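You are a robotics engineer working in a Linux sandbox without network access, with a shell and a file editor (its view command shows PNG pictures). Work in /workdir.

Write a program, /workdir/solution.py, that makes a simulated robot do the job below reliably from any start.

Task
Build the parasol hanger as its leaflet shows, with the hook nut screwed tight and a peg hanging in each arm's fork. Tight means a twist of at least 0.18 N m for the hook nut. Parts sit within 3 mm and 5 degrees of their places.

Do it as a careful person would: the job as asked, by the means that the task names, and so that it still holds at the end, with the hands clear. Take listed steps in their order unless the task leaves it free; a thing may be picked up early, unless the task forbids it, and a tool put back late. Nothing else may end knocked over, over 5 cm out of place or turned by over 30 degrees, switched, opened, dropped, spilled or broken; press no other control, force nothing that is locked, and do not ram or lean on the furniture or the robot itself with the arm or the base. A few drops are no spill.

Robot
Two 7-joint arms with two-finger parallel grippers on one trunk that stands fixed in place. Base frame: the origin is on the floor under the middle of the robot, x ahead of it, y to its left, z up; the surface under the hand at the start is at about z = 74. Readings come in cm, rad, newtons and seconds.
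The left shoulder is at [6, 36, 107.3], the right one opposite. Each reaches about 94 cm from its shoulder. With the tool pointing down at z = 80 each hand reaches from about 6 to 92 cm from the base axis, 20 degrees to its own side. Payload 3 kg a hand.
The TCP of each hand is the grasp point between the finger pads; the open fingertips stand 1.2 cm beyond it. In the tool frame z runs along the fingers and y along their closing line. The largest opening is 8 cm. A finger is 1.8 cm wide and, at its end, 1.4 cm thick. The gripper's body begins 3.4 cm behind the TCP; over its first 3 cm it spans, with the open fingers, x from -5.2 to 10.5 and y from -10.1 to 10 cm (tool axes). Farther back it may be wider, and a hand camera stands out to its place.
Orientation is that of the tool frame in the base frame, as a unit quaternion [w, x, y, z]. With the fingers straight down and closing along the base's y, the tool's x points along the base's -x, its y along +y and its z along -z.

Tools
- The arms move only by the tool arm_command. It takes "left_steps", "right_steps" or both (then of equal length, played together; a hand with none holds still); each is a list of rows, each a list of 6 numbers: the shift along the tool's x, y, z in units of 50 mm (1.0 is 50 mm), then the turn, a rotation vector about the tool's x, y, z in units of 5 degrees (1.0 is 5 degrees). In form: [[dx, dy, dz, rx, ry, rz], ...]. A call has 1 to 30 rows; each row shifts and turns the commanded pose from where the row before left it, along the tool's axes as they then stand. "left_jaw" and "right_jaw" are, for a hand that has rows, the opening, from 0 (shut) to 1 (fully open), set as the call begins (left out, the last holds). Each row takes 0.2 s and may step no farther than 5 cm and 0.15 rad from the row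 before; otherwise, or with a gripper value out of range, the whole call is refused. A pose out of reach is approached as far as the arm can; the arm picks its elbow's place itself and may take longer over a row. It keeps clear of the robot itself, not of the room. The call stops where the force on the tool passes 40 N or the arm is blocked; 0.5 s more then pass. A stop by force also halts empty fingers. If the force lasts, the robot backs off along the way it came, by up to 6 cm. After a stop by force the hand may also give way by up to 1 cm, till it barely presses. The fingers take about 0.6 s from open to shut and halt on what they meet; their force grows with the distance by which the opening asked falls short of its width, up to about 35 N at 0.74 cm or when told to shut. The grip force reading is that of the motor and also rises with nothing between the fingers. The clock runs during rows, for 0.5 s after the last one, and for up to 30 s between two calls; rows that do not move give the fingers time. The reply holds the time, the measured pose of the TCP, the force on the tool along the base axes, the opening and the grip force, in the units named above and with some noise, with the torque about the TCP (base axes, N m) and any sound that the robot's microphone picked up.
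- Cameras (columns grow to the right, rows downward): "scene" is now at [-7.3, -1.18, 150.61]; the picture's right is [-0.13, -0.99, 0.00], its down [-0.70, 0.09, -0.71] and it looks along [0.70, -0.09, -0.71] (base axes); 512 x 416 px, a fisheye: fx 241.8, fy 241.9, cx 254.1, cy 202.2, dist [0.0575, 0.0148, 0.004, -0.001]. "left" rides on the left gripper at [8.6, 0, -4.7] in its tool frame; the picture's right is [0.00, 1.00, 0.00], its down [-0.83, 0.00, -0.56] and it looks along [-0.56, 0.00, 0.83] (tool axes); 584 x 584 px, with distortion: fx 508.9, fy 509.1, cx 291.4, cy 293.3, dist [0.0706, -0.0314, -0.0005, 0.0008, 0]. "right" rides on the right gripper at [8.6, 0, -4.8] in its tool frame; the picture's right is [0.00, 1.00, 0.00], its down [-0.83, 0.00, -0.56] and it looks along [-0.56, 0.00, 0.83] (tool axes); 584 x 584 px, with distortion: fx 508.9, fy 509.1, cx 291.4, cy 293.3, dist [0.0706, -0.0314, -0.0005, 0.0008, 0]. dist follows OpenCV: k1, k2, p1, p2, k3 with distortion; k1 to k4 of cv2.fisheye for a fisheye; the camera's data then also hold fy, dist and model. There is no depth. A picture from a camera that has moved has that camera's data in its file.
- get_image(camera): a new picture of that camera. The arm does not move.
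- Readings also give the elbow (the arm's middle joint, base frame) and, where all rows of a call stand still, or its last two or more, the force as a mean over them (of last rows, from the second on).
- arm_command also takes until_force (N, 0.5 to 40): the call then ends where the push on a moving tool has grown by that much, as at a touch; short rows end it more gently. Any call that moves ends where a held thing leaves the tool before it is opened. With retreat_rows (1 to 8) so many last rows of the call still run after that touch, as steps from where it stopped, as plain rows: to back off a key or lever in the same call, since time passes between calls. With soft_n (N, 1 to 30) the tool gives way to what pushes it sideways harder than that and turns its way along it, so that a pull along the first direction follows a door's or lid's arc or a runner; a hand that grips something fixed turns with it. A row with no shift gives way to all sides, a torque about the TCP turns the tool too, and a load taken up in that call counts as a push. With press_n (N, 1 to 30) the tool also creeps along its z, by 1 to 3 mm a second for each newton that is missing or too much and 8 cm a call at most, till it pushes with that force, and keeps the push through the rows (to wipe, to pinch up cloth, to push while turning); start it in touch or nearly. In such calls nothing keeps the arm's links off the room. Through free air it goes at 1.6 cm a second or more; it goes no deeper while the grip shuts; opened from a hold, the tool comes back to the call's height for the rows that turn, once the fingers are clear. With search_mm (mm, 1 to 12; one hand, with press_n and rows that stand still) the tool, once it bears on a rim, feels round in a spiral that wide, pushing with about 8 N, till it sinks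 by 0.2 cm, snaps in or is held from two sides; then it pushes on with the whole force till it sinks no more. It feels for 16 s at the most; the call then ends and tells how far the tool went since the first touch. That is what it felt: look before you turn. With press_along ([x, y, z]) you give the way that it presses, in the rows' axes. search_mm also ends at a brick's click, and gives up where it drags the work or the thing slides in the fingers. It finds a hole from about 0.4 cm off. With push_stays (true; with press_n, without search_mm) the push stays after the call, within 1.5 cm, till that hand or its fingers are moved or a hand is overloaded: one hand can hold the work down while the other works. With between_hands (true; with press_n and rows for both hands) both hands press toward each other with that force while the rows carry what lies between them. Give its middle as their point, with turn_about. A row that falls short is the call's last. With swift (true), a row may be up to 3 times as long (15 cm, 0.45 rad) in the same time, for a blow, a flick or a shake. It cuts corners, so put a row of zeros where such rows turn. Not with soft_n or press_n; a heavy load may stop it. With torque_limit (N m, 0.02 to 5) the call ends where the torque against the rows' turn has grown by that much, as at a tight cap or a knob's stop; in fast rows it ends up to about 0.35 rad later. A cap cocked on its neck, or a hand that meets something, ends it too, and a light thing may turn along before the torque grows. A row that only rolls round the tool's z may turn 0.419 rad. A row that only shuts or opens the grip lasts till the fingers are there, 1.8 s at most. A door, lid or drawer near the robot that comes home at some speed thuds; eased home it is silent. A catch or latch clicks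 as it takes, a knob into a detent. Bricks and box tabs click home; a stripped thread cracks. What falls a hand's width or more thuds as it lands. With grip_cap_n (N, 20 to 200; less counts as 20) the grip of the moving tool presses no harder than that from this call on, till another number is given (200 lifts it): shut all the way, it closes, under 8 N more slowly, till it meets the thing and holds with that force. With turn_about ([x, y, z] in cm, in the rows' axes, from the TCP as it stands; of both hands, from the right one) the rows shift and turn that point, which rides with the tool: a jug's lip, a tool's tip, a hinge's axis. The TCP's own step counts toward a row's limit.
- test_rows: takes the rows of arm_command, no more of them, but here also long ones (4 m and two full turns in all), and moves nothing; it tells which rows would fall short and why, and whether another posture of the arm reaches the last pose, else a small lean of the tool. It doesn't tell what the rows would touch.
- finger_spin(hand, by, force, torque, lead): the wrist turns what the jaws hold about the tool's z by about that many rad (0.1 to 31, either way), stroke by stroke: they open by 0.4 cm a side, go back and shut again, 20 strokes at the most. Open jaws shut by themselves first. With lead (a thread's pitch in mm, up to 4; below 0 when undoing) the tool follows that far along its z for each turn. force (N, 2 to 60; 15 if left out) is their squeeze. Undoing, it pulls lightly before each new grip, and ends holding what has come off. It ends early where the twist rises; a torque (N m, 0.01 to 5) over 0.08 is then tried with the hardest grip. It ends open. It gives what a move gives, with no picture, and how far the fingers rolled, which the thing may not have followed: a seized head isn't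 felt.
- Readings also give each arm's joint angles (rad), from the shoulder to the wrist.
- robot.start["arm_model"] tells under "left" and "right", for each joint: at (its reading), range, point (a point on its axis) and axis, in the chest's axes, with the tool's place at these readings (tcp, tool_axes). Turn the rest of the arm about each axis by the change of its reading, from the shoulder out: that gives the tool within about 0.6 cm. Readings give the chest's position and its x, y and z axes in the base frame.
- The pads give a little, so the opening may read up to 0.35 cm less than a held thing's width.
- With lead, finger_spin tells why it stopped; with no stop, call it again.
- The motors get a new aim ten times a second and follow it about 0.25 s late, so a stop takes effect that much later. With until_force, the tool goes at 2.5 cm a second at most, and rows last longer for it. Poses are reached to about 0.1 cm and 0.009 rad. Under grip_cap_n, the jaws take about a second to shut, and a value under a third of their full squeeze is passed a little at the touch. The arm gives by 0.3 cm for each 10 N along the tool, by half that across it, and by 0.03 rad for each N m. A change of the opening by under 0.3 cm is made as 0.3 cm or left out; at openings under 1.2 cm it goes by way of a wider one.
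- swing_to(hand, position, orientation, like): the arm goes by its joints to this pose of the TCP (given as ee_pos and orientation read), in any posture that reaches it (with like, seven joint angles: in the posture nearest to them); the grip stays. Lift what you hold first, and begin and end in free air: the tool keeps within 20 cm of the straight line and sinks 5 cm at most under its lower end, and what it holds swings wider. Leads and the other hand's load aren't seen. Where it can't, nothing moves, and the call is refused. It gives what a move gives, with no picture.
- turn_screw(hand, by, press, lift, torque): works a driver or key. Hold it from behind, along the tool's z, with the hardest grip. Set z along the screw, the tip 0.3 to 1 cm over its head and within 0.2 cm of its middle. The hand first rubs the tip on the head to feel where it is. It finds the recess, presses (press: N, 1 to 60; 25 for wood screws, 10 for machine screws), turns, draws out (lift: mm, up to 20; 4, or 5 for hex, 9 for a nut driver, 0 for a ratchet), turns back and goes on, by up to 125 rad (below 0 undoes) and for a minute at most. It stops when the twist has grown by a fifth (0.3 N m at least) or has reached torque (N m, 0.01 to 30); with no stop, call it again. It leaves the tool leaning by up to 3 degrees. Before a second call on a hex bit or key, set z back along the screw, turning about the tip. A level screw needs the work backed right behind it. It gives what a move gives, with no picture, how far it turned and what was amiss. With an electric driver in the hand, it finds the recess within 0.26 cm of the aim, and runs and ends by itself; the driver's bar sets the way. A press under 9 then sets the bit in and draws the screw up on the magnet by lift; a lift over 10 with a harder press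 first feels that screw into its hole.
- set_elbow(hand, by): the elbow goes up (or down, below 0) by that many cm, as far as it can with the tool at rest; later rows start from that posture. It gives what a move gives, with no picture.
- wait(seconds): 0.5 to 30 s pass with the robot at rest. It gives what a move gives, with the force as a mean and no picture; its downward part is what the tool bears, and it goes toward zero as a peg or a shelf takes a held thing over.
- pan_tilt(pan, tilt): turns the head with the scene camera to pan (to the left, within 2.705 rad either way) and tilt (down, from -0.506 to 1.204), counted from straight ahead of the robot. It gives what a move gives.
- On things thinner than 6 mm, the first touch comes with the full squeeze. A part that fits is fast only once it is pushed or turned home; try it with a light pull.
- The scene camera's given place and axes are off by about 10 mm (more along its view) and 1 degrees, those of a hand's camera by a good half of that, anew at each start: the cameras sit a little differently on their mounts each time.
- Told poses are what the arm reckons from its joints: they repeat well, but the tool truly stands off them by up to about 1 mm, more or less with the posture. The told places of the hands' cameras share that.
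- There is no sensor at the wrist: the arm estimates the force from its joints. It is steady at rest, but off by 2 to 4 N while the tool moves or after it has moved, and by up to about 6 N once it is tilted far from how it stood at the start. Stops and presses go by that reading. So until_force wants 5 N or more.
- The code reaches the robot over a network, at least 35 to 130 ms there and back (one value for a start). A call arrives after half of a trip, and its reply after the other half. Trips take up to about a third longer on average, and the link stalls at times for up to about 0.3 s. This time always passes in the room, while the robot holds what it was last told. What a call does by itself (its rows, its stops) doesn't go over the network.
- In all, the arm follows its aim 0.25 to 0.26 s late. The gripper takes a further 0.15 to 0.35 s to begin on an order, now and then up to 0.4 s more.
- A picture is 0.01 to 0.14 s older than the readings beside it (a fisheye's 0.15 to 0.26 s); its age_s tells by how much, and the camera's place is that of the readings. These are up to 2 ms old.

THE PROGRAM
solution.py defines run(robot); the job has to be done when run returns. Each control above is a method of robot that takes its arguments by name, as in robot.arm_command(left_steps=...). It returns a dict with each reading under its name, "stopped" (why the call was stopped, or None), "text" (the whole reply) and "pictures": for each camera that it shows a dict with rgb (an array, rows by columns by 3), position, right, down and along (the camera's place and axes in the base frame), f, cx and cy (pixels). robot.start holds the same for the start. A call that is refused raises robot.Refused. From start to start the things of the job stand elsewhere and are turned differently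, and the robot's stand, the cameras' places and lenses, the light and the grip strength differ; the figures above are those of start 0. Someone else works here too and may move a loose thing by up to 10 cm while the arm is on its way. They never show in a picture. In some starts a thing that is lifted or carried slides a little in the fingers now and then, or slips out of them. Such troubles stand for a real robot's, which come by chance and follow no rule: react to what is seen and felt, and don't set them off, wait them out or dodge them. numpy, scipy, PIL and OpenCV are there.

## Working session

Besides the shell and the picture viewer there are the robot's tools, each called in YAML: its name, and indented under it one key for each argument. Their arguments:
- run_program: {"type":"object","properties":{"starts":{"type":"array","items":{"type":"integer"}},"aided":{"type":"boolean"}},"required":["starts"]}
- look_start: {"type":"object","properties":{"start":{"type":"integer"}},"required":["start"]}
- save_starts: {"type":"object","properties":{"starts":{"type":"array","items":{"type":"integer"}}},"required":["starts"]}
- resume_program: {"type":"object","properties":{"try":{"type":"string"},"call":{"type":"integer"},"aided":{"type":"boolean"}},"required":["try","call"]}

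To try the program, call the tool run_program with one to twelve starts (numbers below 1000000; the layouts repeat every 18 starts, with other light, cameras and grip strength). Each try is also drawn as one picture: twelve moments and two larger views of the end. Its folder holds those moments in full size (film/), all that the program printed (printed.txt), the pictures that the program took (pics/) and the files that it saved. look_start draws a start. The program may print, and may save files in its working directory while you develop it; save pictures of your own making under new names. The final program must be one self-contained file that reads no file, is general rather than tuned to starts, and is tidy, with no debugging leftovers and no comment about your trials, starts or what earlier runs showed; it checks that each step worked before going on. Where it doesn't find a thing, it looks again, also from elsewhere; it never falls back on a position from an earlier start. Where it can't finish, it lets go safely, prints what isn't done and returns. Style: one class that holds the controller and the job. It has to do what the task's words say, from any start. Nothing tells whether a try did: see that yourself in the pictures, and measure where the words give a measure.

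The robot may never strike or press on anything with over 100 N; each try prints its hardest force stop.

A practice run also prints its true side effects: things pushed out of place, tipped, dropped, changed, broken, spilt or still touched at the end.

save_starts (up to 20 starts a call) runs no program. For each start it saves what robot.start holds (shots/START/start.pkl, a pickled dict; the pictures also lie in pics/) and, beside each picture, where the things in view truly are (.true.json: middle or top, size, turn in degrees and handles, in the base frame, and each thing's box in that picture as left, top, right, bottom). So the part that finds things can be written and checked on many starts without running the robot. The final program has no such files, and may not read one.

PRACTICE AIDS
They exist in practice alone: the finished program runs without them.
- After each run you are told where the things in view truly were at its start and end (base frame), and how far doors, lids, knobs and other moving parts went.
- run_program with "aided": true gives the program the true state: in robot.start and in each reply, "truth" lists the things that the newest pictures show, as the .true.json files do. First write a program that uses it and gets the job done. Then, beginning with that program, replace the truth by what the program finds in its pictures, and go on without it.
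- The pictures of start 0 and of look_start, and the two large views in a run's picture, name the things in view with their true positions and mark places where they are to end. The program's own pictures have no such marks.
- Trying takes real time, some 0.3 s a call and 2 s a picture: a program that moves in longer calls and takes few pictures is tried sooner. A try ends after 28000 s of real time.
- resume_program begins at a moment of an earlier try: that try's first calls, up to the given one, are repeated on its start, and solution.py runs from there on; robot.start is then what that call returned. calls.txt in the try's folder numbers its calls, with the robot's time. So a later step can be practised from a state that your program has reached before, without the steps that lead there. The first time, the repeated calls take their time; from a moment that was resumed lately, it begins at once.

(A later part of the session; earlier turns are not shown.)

```bash
cd /workdir; sed -n 1,420p src/60_builder.py
```

```text
# ---------------------------------------------------------------- the controller and the job

STEPS = ("post", "hub", "arm", "disc", "nut", "peg")    # the leaflet's order
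SURVEY = ((44, 42, 0), (80, 42, 180), (80, 14, 180), (61, 14, -90), (44, 14, 0))    # x, y to the hand's side, heading
SURVEY_SHIFTS = ((0, 0), (-4, -5), (2, 6), (-9, 2))
SURVEY_HEIGHT = 52
LIFT = [shift(z=3.5), shift(z=7)]
EXIT_LENGTHS = (1, 2, 4, 6, 8, 10.5, 13, 16, 19, 22.5, 26)
EMPTY = 0.2    # fingers that shut to less than this hold nothing
NUT_TWIST = 0.45    # N m: well above what counts as tight, and well below what turns the foot
NUT_LEAD = 0.0625    # for each half turn
PATIENCE = 20    # rounds of work without a newly seated part before the job is given up


def camera_pose(picture):
    return frame(picture["position"], np.column_stack([picture["right"], picture["down"], picture["along"]]))


def overhead(x, y, z, angle):
    """The pose of a camera that looks straight down."""
    return frame((x, y, z), turn(Z, angle)[:3, :3] @ np.column_stack([Y, X, -Z]))


class HangerBuilder:
    """Keeps a model of the table, plans each part's way to its seat and moves the two arms."""

    def __init__(self, robot):
        self.robot = robot
        self.kinds = make_kinds()
        self.things = []
        self.numbers = iter(range(10 ** 6))
        self.failed = []    # tool poses at which a grasp went wrong
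        self.surveys = 0
        self.table = 74.0
        self.bare = np.zeros(GROUND.shape[:2])
        start = robot.start
        chest = frame(start["chest position"], np.transpose(start["chest axes"]))
        self.hands = []
        for name, side in (("left", 1), ("right", -1)):
            limb = make_limb(start["arm_model"][name], chest)
            mount = inv(limb.tool) @ camera_pose(start["pictures"][name])
            self.hands.append(Record(name=name, side=side, limb=limb, told=mount, mount=mount, held=None, aim=np.eye(4),
                                     rest=shift(28, 50 * side, 116) @ turn(Y, 180)))
        self.read(start)

    # ------------------------------------------------------------ moving

    def read(self, reply):
        """Takes in the readings and tells what stopped the call.

        A hand's aim is its commanded pose, which the hand follows but for a little sticking.
        """
        for hand in self.hands:
            w, *xyz = reply[hand.name + "_orientation"]
            hand.pose = frame(reply[hand.name + "_ee_pos"], Rotation.from_quat([*xyz, w]).as_matrix())
            hand.joints = np.array(reply[hand.name + "_joint angles"])
            hand.width = reply[hand.name + "_gripper_width"]
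            hand.twist = reply[hand.name + "_ft_torque"][2]
            if reply.get("stopped") or not close(hand.aim, hand.pose, 2, 8):
                hand.aim = hand.pose
            if hand.held:
                hand.held.pose = hand.pose @ inv(hand.grip.pose)
        for hand in self.hands:
            if hand.held and hand.width < EMPTY:
                thing, hand.held = hand.held, None
                self.lose(thing, f"slipped out of the {hand.name} hand")
            if hand.held and hand.width < hand.grip.width - 0.45:
                hand.grip.width = hand.width
                raise RuntimeError(f"the {hand.held.kind.name} is slipping in the {hand.name} hand")
        return reply.get("stopped")

    def lose(self, thing, how):
        thing.lost = True
        raise RuntimeError(f"the {thing.kind.name} {how}")

    def follow(self, hand, poses, **options):
        """Goes through tool poses, a row for each, and tells whether the hand got to the last."""
        rows = []
        for pose in poses:
            step = inv(hand.aim) @ pose
            row = np.round([*(step[:3, 3] / 5), *(np.degrees(rotvec_of(step)) / 5)], 3)
            hand.aim = hand.aim @ shift(*(5 * row[:3])) @ twist(np.radians(5 * row[3:]))
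            rows.append(row.tolist())
        stopped = self.read(self.robot.arm_command(**{hand.name + "_steps": rows}, **options))
        return not stopped and close(hand.pose, poses[-1], 0.6, 3)

    def move(self, hand, goal, step=4.0, **options):
        """Goes straight to a tool pose, by rows of about that step, and tells whether the hand got there."""
        distance, angle = apart(hand.aim, goal)
        count = min(int(max(distance / step, angle / 7)) + 1, 30)
        return self.follow(hand, [blend(hand.aim, goal, (k + 1) / count) for k in range(count)], **options)

    def set_jaws(self, hand, opening):
        self.move(hand, hand.aim, **{hand.name + "_jaw": opening / 8})

    def swing(self, hand, tool, joints):
        """Goes to a pose by the joints and tells whether the robot agreed to."""
        *xyz, w = Rotation.from_matrix(tool[:3, :3]).as_quat()
        try:
            reply = self.robot.swing_to(hand=hand.name, position=list(tool[:3, 3]), orientation=[w, *xyz], like=list(joints))
        except self.robot.Refused:
            return False
        hand.aim = tool
        if self.read(reply):
            raise RuntimeError(f"the {hand.name} arm was stopped on its way: {reply['stopped']}")
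        return True

    def scene(self, without=(), extra=(), holder=HOLDER_HEIGHT):
        """The points that a hand has to keep clear of."""
        points = [apply(thing.pose, thing.kind.model.skin) for thing in self.things
                  if (thing.seat or not thing.lost) and not any(thing is other for other in without)]
        return Record(tree=cKDTree(np.vstack([[(0, 0, 0)], *points, *extra])), table=self.table, bare=self.bare, holder=holder)

    def surroundings(self, hand, thing, holder=HOLDER_HEIGHT):
        """The scene for a hand that handles a thing, with the other hand in it."""
        other = self.other(hand)
        return self.scene([thing], [apply(other.pose, hand_points(other.width))], holder)

    def exits(self, hand, scene, load, pose, joints):
        """A tool pose and those that lie clear of it, straight up or back along the fingers, with their postures."""
        def room(tool):
            return min(tool_room(scene, tool, hand.width), scene.tree.query(apply(tool, load), distance_upper_bound=3)[0].min() - 0.5)

        least, ends = min(room(pose) - 0.05, 0), [(0, pose, joints)]
        for direction in [Z, -pose[:3, 2]][:1 + (pose[2, 2] > -0.995)]:
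            tools = list(takewhile(lambda tool: room(tool) > least, (shift(*(length * direction)) @ pose for length in EXIT_LENGTHS)))
            if len(tools) > 2:
                angles, reached = solve_joints(hand.limb, np.array(tools[2::2]), [joints] * len(tools[2::2]), 20)
                ends += compress(zip(EXIT_LENGTHS[2::2], tools[2::2], angles), np.cumprod(reached))
        return ends

    def routes(self, hand, goal):
        """Clear routes to a tool pose, shortest first: a straight way out, a swing, and a straight way in."""
        scene = self.surroundings(hand, hand.held)
        load = apply(inv(hand.grip.pose), hand.held.kind.model.skin[::2]) if hand.held else np.array([(0, 0, -2)])
        outs = self.exits(hand, scene, load, hand.pose, hand.joints)
        for swings in ((0,), (-0.8, -1.6), (0.8, 1.6)):
            (posture,), (cost,) = postures(hand.limb, [goal], swings)
            pairs = product(outs, self.exits(hand, scene, load, goal, posture) if np.isfinite(cost) else [])
            for (_, out, first), (_, into, last) in sorted(pairs, key=lambda pair: pair[0][0] + pair[1][0]):
                if swing_room(scene, hand.limb, first, last, hand.width, load) > 2:
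                    yield out, into, last

    def travel(self, hand, goal, detour=True):
        """Takes a hand and its load to a tool pose, clear of everything."""
        for out, into, joints in self.routes(hand, goal):
            if apart(hand.pose, out)[0] > 1 and not self.move(hand, out):
                raise RuntimeError(f"the {hand.name} hand met something as it drew back")
            if self.swing(hand, into, joints):
                length = apart(into, goal)[0]
                if (length > 5 and not self.move(hand, blend(goal, into, 4 / length), 2.5)
                        or length > 1 and not self.move(hand, goal, 0.5, until_force=10)):
                    raise RuntimeError(f"the {hand.name} hand met something on its way in")
                return
        if not detour:
            raise RuntimeError(f"no clear route for the {hand.name} hand")
        self.travel(hand, shift(45, 25 * hand.side, self.table + 45) @ turn(Y, 180), False)
        self.travel(hand, goal, False)

    def other(self, hand):
        return self.hands[hand is self.hands[0]]

    def park(self, hand):
        if apart(hand.pose, hand.rest)[0] > 2:
            self.travel(hand, hand.rest)

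    # ------------------------------------------------------------ seeing

    def look(self, hand):
        self.read(self.robot.wait(seconds=0.5))
        picture = self.robot.get_image(camera=hand.name)["pictures"][hand.name]
        hand.pose = camera_pose(picture) @ inv(hand.told)
        camera = hand.pose @ hand.mount
        view = make_view(picture, camera, [(finger_model(each.width), inv(camera) @ each.pose)
                                           for each in self.hands if each is hand or each.held])
        view.hand, view.tool = hand, hand.pose
        return view

    def look_down(self, hand, x, y, angles, height=SURVEY_HEIGHT):
        """A view from above a place, at the first of those headings that the arm can take."""
        self.park(self.other(hand))
        tools = [overhead(x, y, self.table + height, angle) @ inv(hand.mount) for angle in angles]
        for tool, cost in zip(tools, postures(hand.limb, tools)[1]):
            if np.isfinite(cost):
                self.travel(hand, tool)
                return [self.look(hand)]
        return []

    def remount(self, hand, mount, views):
        hand.mount = mount
        for view in views:
            if view.hand is hand:
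                view.camera, view.hidden = view.tool @ mount, [(model, inv(mount)) for model, _ in view.hidden]

    def survey(self):
        """Views of the whole table, each time from other places."""
        dx, dy = SURVEY_SHIFTS[self.surveys % len(SURVEY_SHIFTS)]
        self.surveys += 1
        for hand in self.hands:
            self.set_jaws(hand, 8)
        return [view for hand in self.hands for x, y, angle in SURVEY
                for view in self.look_down(hand, x + dx, (y + dy) * hand.side - 3, [angle * hand.side + k for k in (0, 45, -45)])]

    def calibrate(self):
        """Surveys the table and finds how the cameras truly sit: by the finger pads, then by the foot."""
        views = self.survey()
        foot = self.kinds["foot"]
        guesses = search(views, Record(**{**vars(foot), "proof": 0.1}), foot.rests, 1, self.table, [])
        if not guesses:
            raise RuntimeError("the foot is nowhere to be seen")
        x, y, _ = guesses[0][:3, 3]
        for hand in self.hands[::-1]:
            views += self.look_down(hand, x - 4, y + 4 * hand.side, [90 * hand.side, 0], 42)
            self.set_jaws(hand, 4)
            view = self.look(hand)
            view.camera, view.hidden = hand.told, []
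            self.remount(hand, inv(pad_offset(view, hand.width).pose) @ hand.told, views)
            self.set_jaws(hand, 8)
        sightings = []
        for view in views:
            if angle_between(guesses[0][:3, 3] - view.camera[:3, 3], view.camera[:3, 2]) < 32:
                result = fit([view], foot.model, guesses[0], (1.5, 1.5, 1, 0.5, 0.5, 5), reach=24)
                if result.support > 0.4:
                    sightings.append((view, apply(inv(view.camera), result.pose[:3, 3]), result.covariance[:3, :3]))

        def mounts(state):
            return {hand.name: twist(rotvec, (PAD_CORNER[0], 0, PAD_CORNER[2])) @ hand.mount
                    for hand, rotvec in zip(self.hands, state[3:].reshape(2, 3))}

        def misfit(state):
            mount = mounts(state)
            return np.concatenate([state[3:] / 0.01] + [
                np.linalg.cholesky(inv(spread + 0.04 ** 2 * np.eye(3))).T @ (apply(view.tool @ mount[view.hand.name], seen) - state[:3])
                for view, seen, spread in sightings])

        state = least_squares(misfit, np.r_[guesses[0][:3, 3], np.zeros(6)], loss="soft_l1", f_scale=2).x
        for hand, mount in zip(self.hands, mounts(state).values()):
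            self.remount(hand, mount, views)
        self.table = state[2]
        return views

    def of_kind(self, name, seated=None):
        return [thing for thing in self.things if thing.kind.name == name and seated in (None, thing.seat is not None)]

    def grounded(self, kind, pose):
        """A measured pose, raised if it reaches into the table."""
        return shift(z=max(self.table - apply(pose, kind.model.corners)[:, 2].min(), 0)) @ pose

    def seen(self, thing, views):
        """Whether views show a thing where it is thought to be."""
        results = (self.measure(thing, view, (0.4, 0.4, 0.4, 2, 2, 4))
                   for view in best_views(views, apply(thing.pose, thing.kind.model.middle), 4))
        return any(result.support > thing.kind.proof and result.count > 30 and close(result.pose, thing.pose, 1.2, 12) for result in results)

    def find_foot(self, foot, views):
        """Follows the foot, with all that stands on it, to where views show it."""
        for pose in search(views, foot.kind, foot.kind.rests, 1, self.table, []):
            self.put(foot, min((pose @ turn(Z, angle) for angle in (0, 90, 180, 270)), key=lambda twin: apart(twin, foot.pose)[1]))
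            foot.lost = False

    def check_hanger(self, views):
        """Marks as lost the parts that have left their seats, and no others."""
        for name in STEPS:
            for thing in self.of_kind(name, True):
                thing.lost = thing.seat.parent.lost or (thing.lost or name in ("arm", "peg")) and not self.seen(thing, views)

    def take_stock(self, views):
        """Checks the hanger against views of the table and finds all loose things anew.

        A part that is missed in its seat stays on the list, as lost, until it turns up elsewhere.
        """
        self.things = [thing for thing in self.things if thing.seat or thing.kind.name not in STEPS]
        for foot in self.of_kind("foot"):
            self.find_foot(foot, views)
        self.check_hanger(views)
        missed = [thing for thing in self.things if thing.lost]
        self.things = [thing for thing in self.things if not thing.lost]
        for kind in self.kinds.values():
            for rests in (kind.rests, kind.fallen):
                missing = kind.count - len(self.of_kind(kind.name))
                if missing and kind.name == "leaflet":
                    poses = [find_leaflet(views, kind.model, self.table)]
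                else:
                    poses = search(views, kind, rests, missing, self.table, self.things) if missing and rests else []
                self.things += [Record(kind=kind, pose=self.grounded(kind, pose), seat=None, lost=False, number=next(self.numbers))
                                for pose in poses if pose is not None]
        self.bare = bare_ground(views, self.table, self.things)
        self.things += [thing for thing in missed if len(self.of_kind(thing.kind.name)) < thing.kind.count]

    def models(self, without):
        return [(thing.kind.model, thing.pose) for thing in self.things if thing is not without and not thing.lost]

    def put(self, thing, pose):
        """Notes a thing's new pose, and those of the parts that sit in it."""
        thing.pose = pose
        for part in self.things:
            if part.seat and part.seat.parent is thing:
                self.put(part, pose @ part.seat.offset)

    def measure(self, thing, view, spread, twins=()):
        """Fits a thing in a view, from where it is thought to be and from look-alike poses."""
        model, others = thing.kind.model, self.models(thing)
        expected = fit([view], model, thing.pose, spread, others, reach=14)
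        expected.merit += 0.6
        return best_of([expected] + [fit([view], model, guess, spread, others) for twin in [np.eye(4), *twins]
                                     for guess in alignments(view, model, thing.pose @ twin, others, 1.5)])

    def track(self, parent, view):
        """Follows a part of the hanger as it gives a little, in a view that may hide much of it."""
        result = self.measure(parent, view, (0.3, 0.3, 0.1, 1, 1, 2))
        if result.count > 100 and result.support < 0.6 * parent.kind.proof:
            self.lose(parent, "is not where it was")
        if result.count > 60 and result.support > parent.kind.proof and close(result.pose, parent.pose, 0.6, 5):
            self.put(parent, result.pose)

    def measure_load(self, hand, view):
        """Finds how the held thing lies between the fingers, where it may have slid or swung."""
        thing, grip, others = hand.held, hand.grip, self.models(hand.held)
        guesses = [hand.pose @ shift(dx, 0, dz) @ turn(Y, angle) @ inv(grip.pose)
                   for (dx, dz), angle in product(((0, 0), (-0.5, 0.3), (0.5, 0.3)), (0, -6, 6, -14, 14, -24, 24, -36, 36))]
        results = [fit([view], thing.kind.model, guess, (0.3, 0.07, 0.3, 1, 6, 2), others, 18, hand.pose, grip.pose[:3, 3])
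                   for guess in guesses + [hand.pose @ inv(grip.entry)]]
        best = best_of([result for result in results if result.count >= 100] or results[:1])
        if best.count >= 100 and best.support > (thing.kind.proof if results[0].count >= 100 else 0.7):
            thing.pose, grip.pose = best.pose, inv(best.pose) @ hand.pose
        return best

    # ------------------------------------------------------------ planning

    def loose(self):
        return [thing for thing in self.things if thing.kind.name in STEPS and thing.seat is None]

    def seats(self, kind):
        """The free seats of a kind, each once for every pose in which the part may sit there."""
        taken = [thing.seat.key for thing in self.of_kind(kind.name, True)]
        return [Record(parent=parent, key=(parent.number, index), offset=offset, way=kind.way, cost=0.0,
                       home=False, tries=0)
                for parent in self.of_kind(kind.parent) for index, offsets in enumerate(kind.seats)
                if (parent.number, index) not in taken for offset in offsets]

    def spots(self, thing, attitude, height=0.0):
        """Seats on the bare table for a thing in that attitude: near the hanger, but out of everything's way."""
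        axis = self.of_kind("foot")[0].pose[:2, 3]
        model, points = thing.kind.model, self.scene([thing]).tree.data
        corners = apply(attitude, model.corners)
        centred = shift(*-apply(attitude, model.middle)[:2], height - corners[:, 2].min()) @ attitude
        regions = cv2.connectedComponents(np.uint8(self.bare > 1.5))[1]
        clear = np.minimum(self.bare * (regions == regions[cells_under(axis[None])]), distance_map(points))
        clear *= np.all([norm(GROUND - hand.rest[:2, 3], axis=2) > 24 for hand in self.hands], axis=0)
        elbow_room = distance_map(points[(points[:, 2] > self.table + 4) | (np.ptp(corners[:, 2]) > 4)])
        options = []
        for cell, angle in product(GROUND[::9, ::9][clear[::9, ::9] > 3], range(0, 360, 45)):
            skin = apply(shift(*cell) @ turn(Z, angle) @ centred, model.skin[::5])
            if clear[cells_under(skin)].min() > 3 and norm(skin[:, :2] - axis, axis=1).min() > 23:
                cost = norm(cell - (axis[0] - 18, axis[1])) / 10 + max(12 - elbow_room[cells_under(skin)].min(), 0) / 2
                options.append(Record(parent=Record(kind=None, pose=shift(*cell, self.table)), key=None,
                                      offset=turn(Z, angle) @ centred, way=LIFT, cost=cost))
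        return sorted(options, key=lambda option: option.cost)[:160:3]

    def stations(self, seat, grip):
        """The tool's poses at a seat and along its way."""
        return [seat.parent.pose @ offset @ seat.offset @ grip.pose for offset in [np.eye(4), *seat.way]]

    def picks(self, thing, grips, extra=(), without=(), holder=HOLDER_HEIGHT):
        """The hands and grips that can lift a thing past everything and the extra points, cheapest first."""
        if covered(thing, [other for other in self.loose() if other is not thing]):
            return []
        scene, skin = self.scene([thing, *without], extra, holder), thing.kind.model.skin[::3]
        least = min(scene.tree.query(apply(thing.pose, skin))[0].min() - 0.15, 0.3)
        grips = [grip for grip in grips if tool_room(scene, thing.pose @ grip.entry, grip.opening) > 0 and least < scene.tree.query(
            apply(thing.pose @ grip.entry @ inv(grip.pose), skin), distance_upper_bound=1)[0].min()]
        ways = [backed_off([offset @ thing.pose @ grip.entry for offset in [np.eye(4), *LIFT]]) for grip in grips]
        costs = [grip.cost + 4 * sum(close(way[0], tool, 1.5, 10) for tool in self.failed) for grip, way in zip(grips, ways)]
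        picks = [Record(thing=thing, hand=hand, grip=grip, cost=cost, passing=None) for hand in self.hands if grips
                 for grip, cost in zip(grips, costs + way_costs(scene, hand.limb, ways, [grip.opening for grip in grips]))]
        return sorted((pick for pick in picks if np.isfinite(pick.cost)), key=lambda pick: pick.cost)

    def carrying_picks(self, thing):
        """Any ways to lift a thing: with skewed grips if there is no good one, and with bolder ones if there is none."""
        grips = thing.kind.grips + carrying_grips(thing, self.table)
        picks = self.picks(thing, grips)
        if not picks or picks[0].cost > 6:
            picks += self.picks(thing, carrying_grips(thing, self.table, SKEWS[1:]))
        if not picks:
            grips += carrying_grips(thing, self.table, ASIDES)
            picks = self.picks(thing, [Record(**{**vars(grip), "cost": grip.cost + 10}) for grip in grips], holder=HOLDER_BASE)
        return sorted(picks, key=lambda pick: pick.cost)

    def trapped(self, thing):
        """Whether the parts that go in before a loose thing will make it hard to lift."""
        pose, ghosts = self.of_kind("foot")[0].pose, []
        for name in STEPS[:min(STEPS.index(thing.kind.name) + (thing.kind.name == "arm"), 3)]:
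            kind = self.kinds[name]
            ghosts += [apply(pose @ offsets[0], kind.model.skin) for offsets in kind.seats]
            pose = pose @ kind.seats[0][0]
        distance = norm(thing.pose[:2, 3] - pose[:2, 3])
        if not ghosts or distance > 45:
            return False
        gone = [other for other in self.of_kind("peg") if other.kind is thing.kind and norm(other.pose[:2, 3] - pose[:2, 3]) > distance]
        picks = self.picks(thing, thing.kind.grips if thing.pose[2, 2] > 0.8 else carrying_grips(thing, self.table), ghosts, gone)
        return not picks or picks[0].cost > (8 if thing.kind.name == "peg" else 5)

    def placing(self, thing, hand, grip, seats):
        """The costs of the seats for a thing that is held in this way."""
        ways = [backed_off(self.stations(seat, grip)) for seat in seats]
        if thing.kind.name == "nut" and seats[0].key:
            ways = [[turn(Z, -angle, seat.parent.pose[:3, 3]) @ way[0] for angle in (90, 140, 190, 140, 90, 45, 0, -10)] + way
                    for seat, way in zip(seats, ways)]
        return way_costs(self.scene([thing]), hand.limb, ways, [grip.opening] * len(ways)) + [seat.cost for seat in seats]

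    def direct_plan(self, picks, seats):
        """The cheapest of the picks that leads to one of the seats with the same hand, with that seat."""
        best, known = Record(cost=np.inf), {}
        for pick in sorted(picks, key=lambda pick: pick.cost)[:60]:
            if pick.cost > best.cost - 0.2 or not seats:
                break
            key = (pick.hand.name, id(pick.grip))
            if key not in known:
                known[key] = self.placing(pick.thing, pick.hand, pick.grip, seats)
            costs = pick.cost + known[key]
```

```bash
cd /workdir; sed -n 420,770p src/60_builder.py
```

```text
            costs = pick.cost + known[key]
            if costs.min() < best.cost:
                best = Record(**{**vars(pick), "cost": costs.min()}, seat=seats[costs.argmin()])
        return best if np.isfinite(best.cost) else None

    def passing_plan(self, picks, seats):
        """A way to bring a thing to one of the seats by passing it from hand to hand."""
        if not picks or not seats:
            return None
        thing, places = picks[0].thing, []
        for hand, grip in product(self.hands, thing.kind.grips):
            if any(pick.hand is not hand for pick in picks):
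                costs = self.placing(thing, hand, grip, seats)
                places.append(Record(hand=hand, grip=grip, cost=grip.cost + costs.min(), seat=seats[costs.argmin()]))
        for pick, place in sorted(product(picks[:40], places), key=lambda pair: pair[0].cost + pair[1].cost):
            if pick.hand is not place.hand and np.isfinite(place.cost):
                place.meeting = self.meeting(pick, place, self.scene([thing]))
                if place.meeting is not None:
                    return Record(**{**vars(pick), "passing": place}, seat=place.seat)
        return None

    def meeting(self, giver, taker, scene):
        """The pose in the air at which one hand can take a part from the other, or None."""
        skin = apply(giver.grip.pose, hand_points(giver.grip.opening))
        if min(hand_room(apply(inv(taker.grip.pose @ shift(z=-back)), skin), taker.grip.opening) for back in (0, 3, 6)) < 0.7:
            return None
        first, second = giver.grip.pose[:3, 2], taker.grip.pose[:3, 2]
        across = unit(second - first) * giver.hand.side
        ahead = unit(first + second + 0.01 * giver.grip.pose[:3, 0])
        level_frame = inv(frame(giver.grip.pose[:3, 3], np.column_stack([np.cross(ahead, across), across, -ahead])))
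        poses = [shift(x, y, self.table + z) @ turn(Y, -roll) @ level_frame
                 for x, y, z, roll in product((36, 44, 52), (-10, 0, 10), (14, 22, 30, 38), (0, 30, 60))]
        costs = np.array([0.1 * pose[2, 3] for pose in poses])
        for side in (giver, taker):
            ways = [[pose @ side.grip.pose @ shift(z=-back) for back in (0, 7, 14)] for pose in poses]
            costs += way_costs(scene, side.hand.limb, ways, [side.grip.opening] * len(ways))
        return poses[costs.argmin()] if np.isfinite(costs.min()) else None

    # ------------------------------------------------------------ handling

    def grasp(self, hand, thing, grip, offset):
        """Measures a thing from an offset before it, goes in and shuts the fingers on it."""
        self.set_jaws(hand, grip.opening)
        self.travel(hand, offset @ thing.pose @ grip.entry)
        result = self.measure(thing, self.look(hand), thing.kind.spread, thing.kind.twins)
        if result.support < thing.kind.proof:
            self.lose(thing, "is not where it was")
        planned, thing.pose = thing.pose @ grip.entry, self.grounded(thing.kind, result.pose)
        goal = thing.pose @ grip.entry
        if not close(planned, goal, 1.5, 10) or tool_room(self.surroundings(hand, thing, HOLDER_BASE), goal, grip.opening) < -0.3:
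            raise RuntimeError(f"the {thing.kind.name} needs another grip than was planned")
        self.move(hand, blend(goal, offset @ goal, 0.6))
        self.move(hand, goal, 0.5, until_force=8)
        if close(hand.pose, goal, 0.4, 3):
            self.set_jaws(hand, 0)
            if abs(hand.width - grip.width + 0.1) < 0.3:
                hand.held, hand.grip = thing, Record(**vars(grip))
                return
            self.set_jaws(hand, grip.opening)
        self.failed.append(goal)
        self.move(hand, offset @ goal, 2.5)
        self.lose(thing, "was missed by the fingers")

    def release(self, hand, offset):
        hand.held = None
        self.set_jaws(hand, hand.grip.opening)
        self.move(hand, offset @ hand.aim, 2.5)

    def fetch(self, plan, seats):
        """Lifts a thing as planned and returns the hand that is to take it to one of the seats."""
        self.park(self.other(plan.hand))
        self.grasp(plan.hand, plan.thing, plan.grip, LIFT[-1])
        self.move(plan.hand, LIFT[-1] @ plan.hand.aim, 1.5)
        return self.hand_over(plan.hand, seats) if plan.passing else plan.hand

    def hand_over(self, hand, seats):
        """Passes the held thing to the other hand, in a grip that suits one of the seats."""
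        thing = hand.held
        for _ in range(3):
            plan = self.passing_plan([Record(thing=thing, hand=hand, grip=hand.grip, cost=0)], seats)
            if not plan:
                break
            taker = plan.passing
            self.travel(hand, taker.meeting @ hand.grip.pose)
            self.measure_load(hand, self.look(hand))
            if close(thing.pose, taker.meeting, 1, 6):
                self.grasp(taker.hand, thing, taker.grip, shift(*(-7 * (thing.pose @ taker.grip.pose)[:3, 2])))
                self.release(hand, shift(*(-7 * hand.pose[:3, 2])))
                self.park(hand)
                return taker.hand
        raise RuntimeError(f"the {thing.kind.name} cannot be passed to the other hand")

    def line_up(self, hand, seats):
        """Brings the held part before one of the seats, measures the two there and returns that seat."""
        thing = hand.held
        for _ in range(3):
            costs = self.placing(thing, hand, hand.grip, seats)
            if not np.isfinite(costs.min()):
                break
            seat = seats[costs.argmin()]
            self.travel(hand, self.stations(seat, hand.grip)[-1])
            view = self.look(hand)
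            self.measure_load(hand, view)
            if seat.parent.kind:
                result = self.measure(seat.parent, view, (0.5, 0.5, 0.2, 1.5, 1.5, 3))
                if result.support < seat.parent.kind.proof:
                    self.lose(seat.parent, "is not where it was")
                self.put(seat.parent, result.pose)
            if close(hand.pose, self.stations(seat, hand.grip)[-1], 0.8, 5):
                return seat
        raise RuntimeError(f"the {thing.kind.name} is held so that it cannot be put in")

    def misplacement(self, thing, seat):
        """How far a part's nose lies off a seat, sideways and upward, and by how many degrees the part is turned."""
        home = seat.parent.pose @ seat.offset
        offset = apply(thing.pose, thing.kind.nose) - apply(home, thing.kind.nose)
        return norm(offset[:2]), offset[2], apart(thing.pose, home)[1]

    def caught(self, hand, seat):
        """Whether a new picture shows the held part's nose inside a seat."""
        view = self.look(hand)
        self.measure_load(hand, view)
        self.track(seat.parent, view)
        return np.all(np.less(self.misplacement(hand.held, seat), (0.5, seat.way[0][2, 3] + 0.35, 9)))

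    def feel(self, hand):
        """Feels for the opening under the held part, and pushes the part into it."""
        self.follow(hand, [hand.aim] * 3, press_n=12, search_mm=4, press_along=(-hand.aim[2, :3]).tolist())
        hand.aim = hand.pose

    def insert(self, hand, seats):
        """Puts the held part into one of the seats; where it snags, draws it back and lines it up anew."""
        thing = hand.held
        for _ in range(4):
            seat = self.line_up(hand, seats)
            _, *way = self.stations(seat, hand.grip)
            for station in way[-2::-1]:
                if not self.move(hand, station, 0.4, until_force=8):
                    break
            caught = self.caught(hand, seat)
            if not caught and thing.kind.name != "peg":
                self.feel(hand)
                caught = self.caught(hand, seat)
            if caught:
                thing.seat = seat
                return self.finish(hand)
            for station in way[1:]:
                self.move(hand, station, 0.5)
        raise RuntimeError(f"the {thing.kind.name} does not go in")

    def push_home(self, hand):
        """Takes the held part the rest of the way into its seat."""
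        thing, seat = hand.held, hand.held.seat
        if thing.kind.name == "peg":
            self.move(hand, self.stations(seat, hand.grip)[1], 0.2, until_force=8)
        self.move(hand, shift(z=-self.misplacement(thing, seat)[1] - thing.kind.push) @ hand.pose, 0.25, until_force=8)
        if thing.kind.name != "peg" and self.misplacement(thing, seat)[1] > 0.3:
            self.feel(hand)

    def tighten(self, hand):
        """Screws the held nut down, half a turn at a stroke, until it takes the twist."""
        nut, seat = hand.held, hand.held.seat
        self.move(hand, shift(z=-0.3) @ hand.aim, 0.15, until_force=7)
        hand.held, hand.grip.opening = None, 5.2
        start, axis = hand.aim, nut.pose[:3, 3]

        def turned():
            return (heading(start[:3, 1]) - heading(hand.pose[:3, 1]) + 90) % 360 - 90

        def arc(first, last):
            return [shift(z=-angle / 900) @ turn(Z, -angle, axis) @ start for angle in np.linspace(first, last, 31)[1:]]

        for _ in range(20):
            begun = turned()
            free = self.follow(hand, arc(begun, 180), torque_limit=NUT_TWIST)
            seat.offset, loaded = seat.offset @ turn(Z, begun - turned()), hand.twist
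            nut.pose = seat.parent.pose @ seat.offset
            self.set_jaws(hand, hand.grip.opening)
            if loaded - hand.twist > 0.65 * NUT_TWIST:
                return
            if free:
                start = shift(z=-NUT_LEAD) @ start
                self.follow(hand, arc(180, 0))
            self.set_jaws(hand, 0)
            if abs(hand.width - hand.grip.width) > 0.3:
                break
        self.release(hand, LIFT[-1])
        raise RuntimeError("the nut does not come tight")

    def finish(self, hand):
        """Drives the held part, which has entered its seat, home, lets go of it and checks how it sits."""
        thing, seat = hand.held, hand.held.seat
        seat.tries += 1
        if thing.kind.name == "nut":
            self.tighten(hand)
        else:
            self.push_home(hand)
        self.release(hand, shift(z=5))
        view = self.look(hand)
        self.track(seat.parent, view)
        self.confirm(thing, view)
        sideways, upward, angle = self.misplacement(thing, seat)
        seat.home = np.hypot(sideways, upward) < 0.3 and (angle < 5 or thing.kind.name == "nut")

    def confirm(self, thing, view):
        """Checks that a part which the hand has just left has stayed."""
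        result = self.measure(thing, view, (0.3, 0.3, 0.3, 3, 3, 4))
        if result.support < thing.kind.proof or not close(result.pose, thing.pose, 1.5, 20):
            self.lose(thing, "did not stay where it was put")
        self.put(thing, self.grounded(thing.kind, result.pose))

    def set_down(self, hand, spots):
        thing, seat = hand.held, self.line_up(hand, spots)
        home = self.stations(seat, hand.grip)[0]
        self.move(hand, shift(z=1.5) @ home, 0.5, until_force=8)
        self.move(hand, shift(z=-0.1) @ home, 0.15, until_force=6)
        self.release(hand, LIFT[-1])
        self.confirm(thing, self.look(hand))

    def put_aside(self, hand):
        """Sets the held thing down on a bare spot: upright if it can, else lying, else just as it is held."""
        thing, grip = hand.held, hand.grip
        if thing.seat:
            return self.release(hand, shift(z=5))
        hanging = turn(Y, 180) @ inv(grip.pose)
        choices = [(np.eye(4), 0)] + [(way.pose, 0) for way in thing.kind.rests + thing.kind.fallen]
        for pose, height in choices + [(hanging, max(apply(hanging, thing.kind.model.corners)[:, 2].min() + 1.4, 0))]:
            spots = self.spots(thing, pose, height)
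            if spots and np.isfinite(self.placing(thing, hand, grip, spots).min()):
                return self.set_down(hand, spots)
        raise RuntimeError(f"there is no place to put the {thing.kind.name} down")

    # ------------------------------------------------------------ the job

    def restage(self, picks):
        """Moves a thing by one of the picks to a bare spot, upright if it can, and tells whether it did."""
        if not picks:
            return False
        thing, grip = picks[0].thing, picks[0].grip
        for attitude in (np.eye(4), thing.pose, thing.pose @ grip.entry @ inv(grip.pose)):
            spots = self.spots(thing, attitude)
            plan = self.direct_plan(picks, spots) or self.passing_plan(picks, spots)
            if plan:
                self.set_down(self.fetch(plan, spots), spots)
                return True
        return False

    def make_room(self, things):
        """Moves one of some things to a bare spot, or else a loose neighbour, and tells whether it did."""
        wanted = cKDTree(np.vstack([apply(thing.pose, thing.kind.model.skin) for thing in things]))
        gaps = [(wanted.query(apply(thing.pose, thing.kind.model.skin))[0].min(), thing) for thing in self.loose()
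                if thing.kind.name != "post" or things[0] is thing]
        return any(self.restage(self.carrying_picks(thing)) for gap, thing in sorted(gaps, key=lambda pair: pair[0]) if gap < 10)

    def clear_way(self):
        """Moves aside the parts that the growing hanger would trap."""
        waiting = [thing for thing in self.loose() if self.trapped(thing)]
        for _ in range(len(waiting) + 3):
            options = [picks for picks in map(self.carrying_picks, waiting) if picks]
            if options:
                picks = min(options, key=lambda picks: picks[0].cost)
                waiting = [thing for thing in waiting if thing is not picks[0].thing]
                self.restage(picks)
            elif not waiting or not self.make_room(waiting):
                return

    def add(self, name):
        """Puts in one more part of a kind, or moves it or a neighbour so that this can be done."""
        kind, things = self.kinds[name], self.of_kind(name, False)
        seats = self.seats(kind)
        for seat in seats:
            seat.cost = sum(max(25 - apart(seat.parent.pose @ seat.offset, thing.pose)[0], 0) for thing in things) / 10
        plan = self.direct_plan([pick for thing in things for pick in self.picks(thing, kind.grips)], seats)
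        for thing in things:
            if not plan and (thing.pose[2, 2] < 0.8 or name == "post"):
                plan = self.passing_plan(self.carrying_picks(thing), seats)
        if plan:
            self.insert(self.fetch(plan, seats), seats)
        elif not self.make_room(things):
            self.lose(things[0], "cannot be taken where it seems to lie")

    def settle(self, thing):
        """Takes hold again of a part that is in its seat but not home."""
        plan = self.direct_plan(self.picks(thing, thing.kind.grips), [thing.seat])
        if not plan:
            thing.seat.tries += 1
            raise RuntimeError(f"the {thing.kind.name} cannot be taken hold of again")
        self.park(self.other(plan.hand))
        self.grasp(plan.hand, thing, plan.grip, LIFT[-1])
        self.finish(plan.hand)

    def wanting(self):
        """The kinds of parts that are not all in yet, in the leaflet's order."""
        return [name for name in STEPS if len(self.of_kind(name, True)) < self.kinds[name].count]

    def inspect(self):
        """Looks the finished hanger over and tells whether every part is still in its seat."""
        x, y, _ = self.of_kind("foot")[0].pose[:3, 3]
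        self.check_hanger([view for hand in self.hands for dx in (-9, 9)
                           for view in self.look_down(hand, x + dx, y + 9 * hand.side, [0, 90 * hand.side, 180])])
        return not any(thing.lost for thing in self.things)

    def work(self):
        """Does what is most urgent and tells whether the job is done."""
        self.read(self.robot.wait(seconds=0.5))
        wanting, laden = self.wanting(), [hand for hand in self.hands if hand.held]
        proud = [thing for thing in self.things if thing.seat and not thing.seat.home and thing.seat.tries < 3]
        if laden:
            self.put_aside(laden[0])
        elif not self.of_kind("foot"):
            self.take_stock(self.calibrate())
        elif any(thing.lost for thing in self.things):
            self.take_stock(self.survey())
        elif proud:
            self.settle(proud[0])
        elif not wanting:
            return self.inspect()
        elif not self.of_kind(wanting[0], False):
            self.take_stock(self.survey())
        else:
            if wanting[0] in ("post", "hub"):
                self.clear_way()
            self.add(wanting[0])
        return False

    def attempt(self, action, *arguments):
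        try:
            return action(*arguments)
        except (RuntimeError, self.robot.Refused) as mishap:
            print(f"Mishap: {mishap}")

    def build(self):
        """Works until the hanger is built or no headway is made, and leaves the hands empty and clear."""
        most, idle = 0, 0
        while idle < PATIENCE and not self.attempt(self.work):
            seated = sum(thing.seat is not None for thing in self.things)
            most, idle = max(most, seated), 0 if seated > most else idle + 1
        for hand in self.hands:
            if hand.held:
                self.attempt(self.put_aside, hand)
            self.attempt(self.park, hand)
        for name in STEPS:
            home = sum(thing.seat.home and not thing.lost for thing in self.of_kind(name, True))
            if home < self.kinds[name].count:
                print(f"Not done: {home} of {self.kinds[name].count} of the part '{name}' known to be home")


def run(robot):
    HangerBuilder(robot).build()
```

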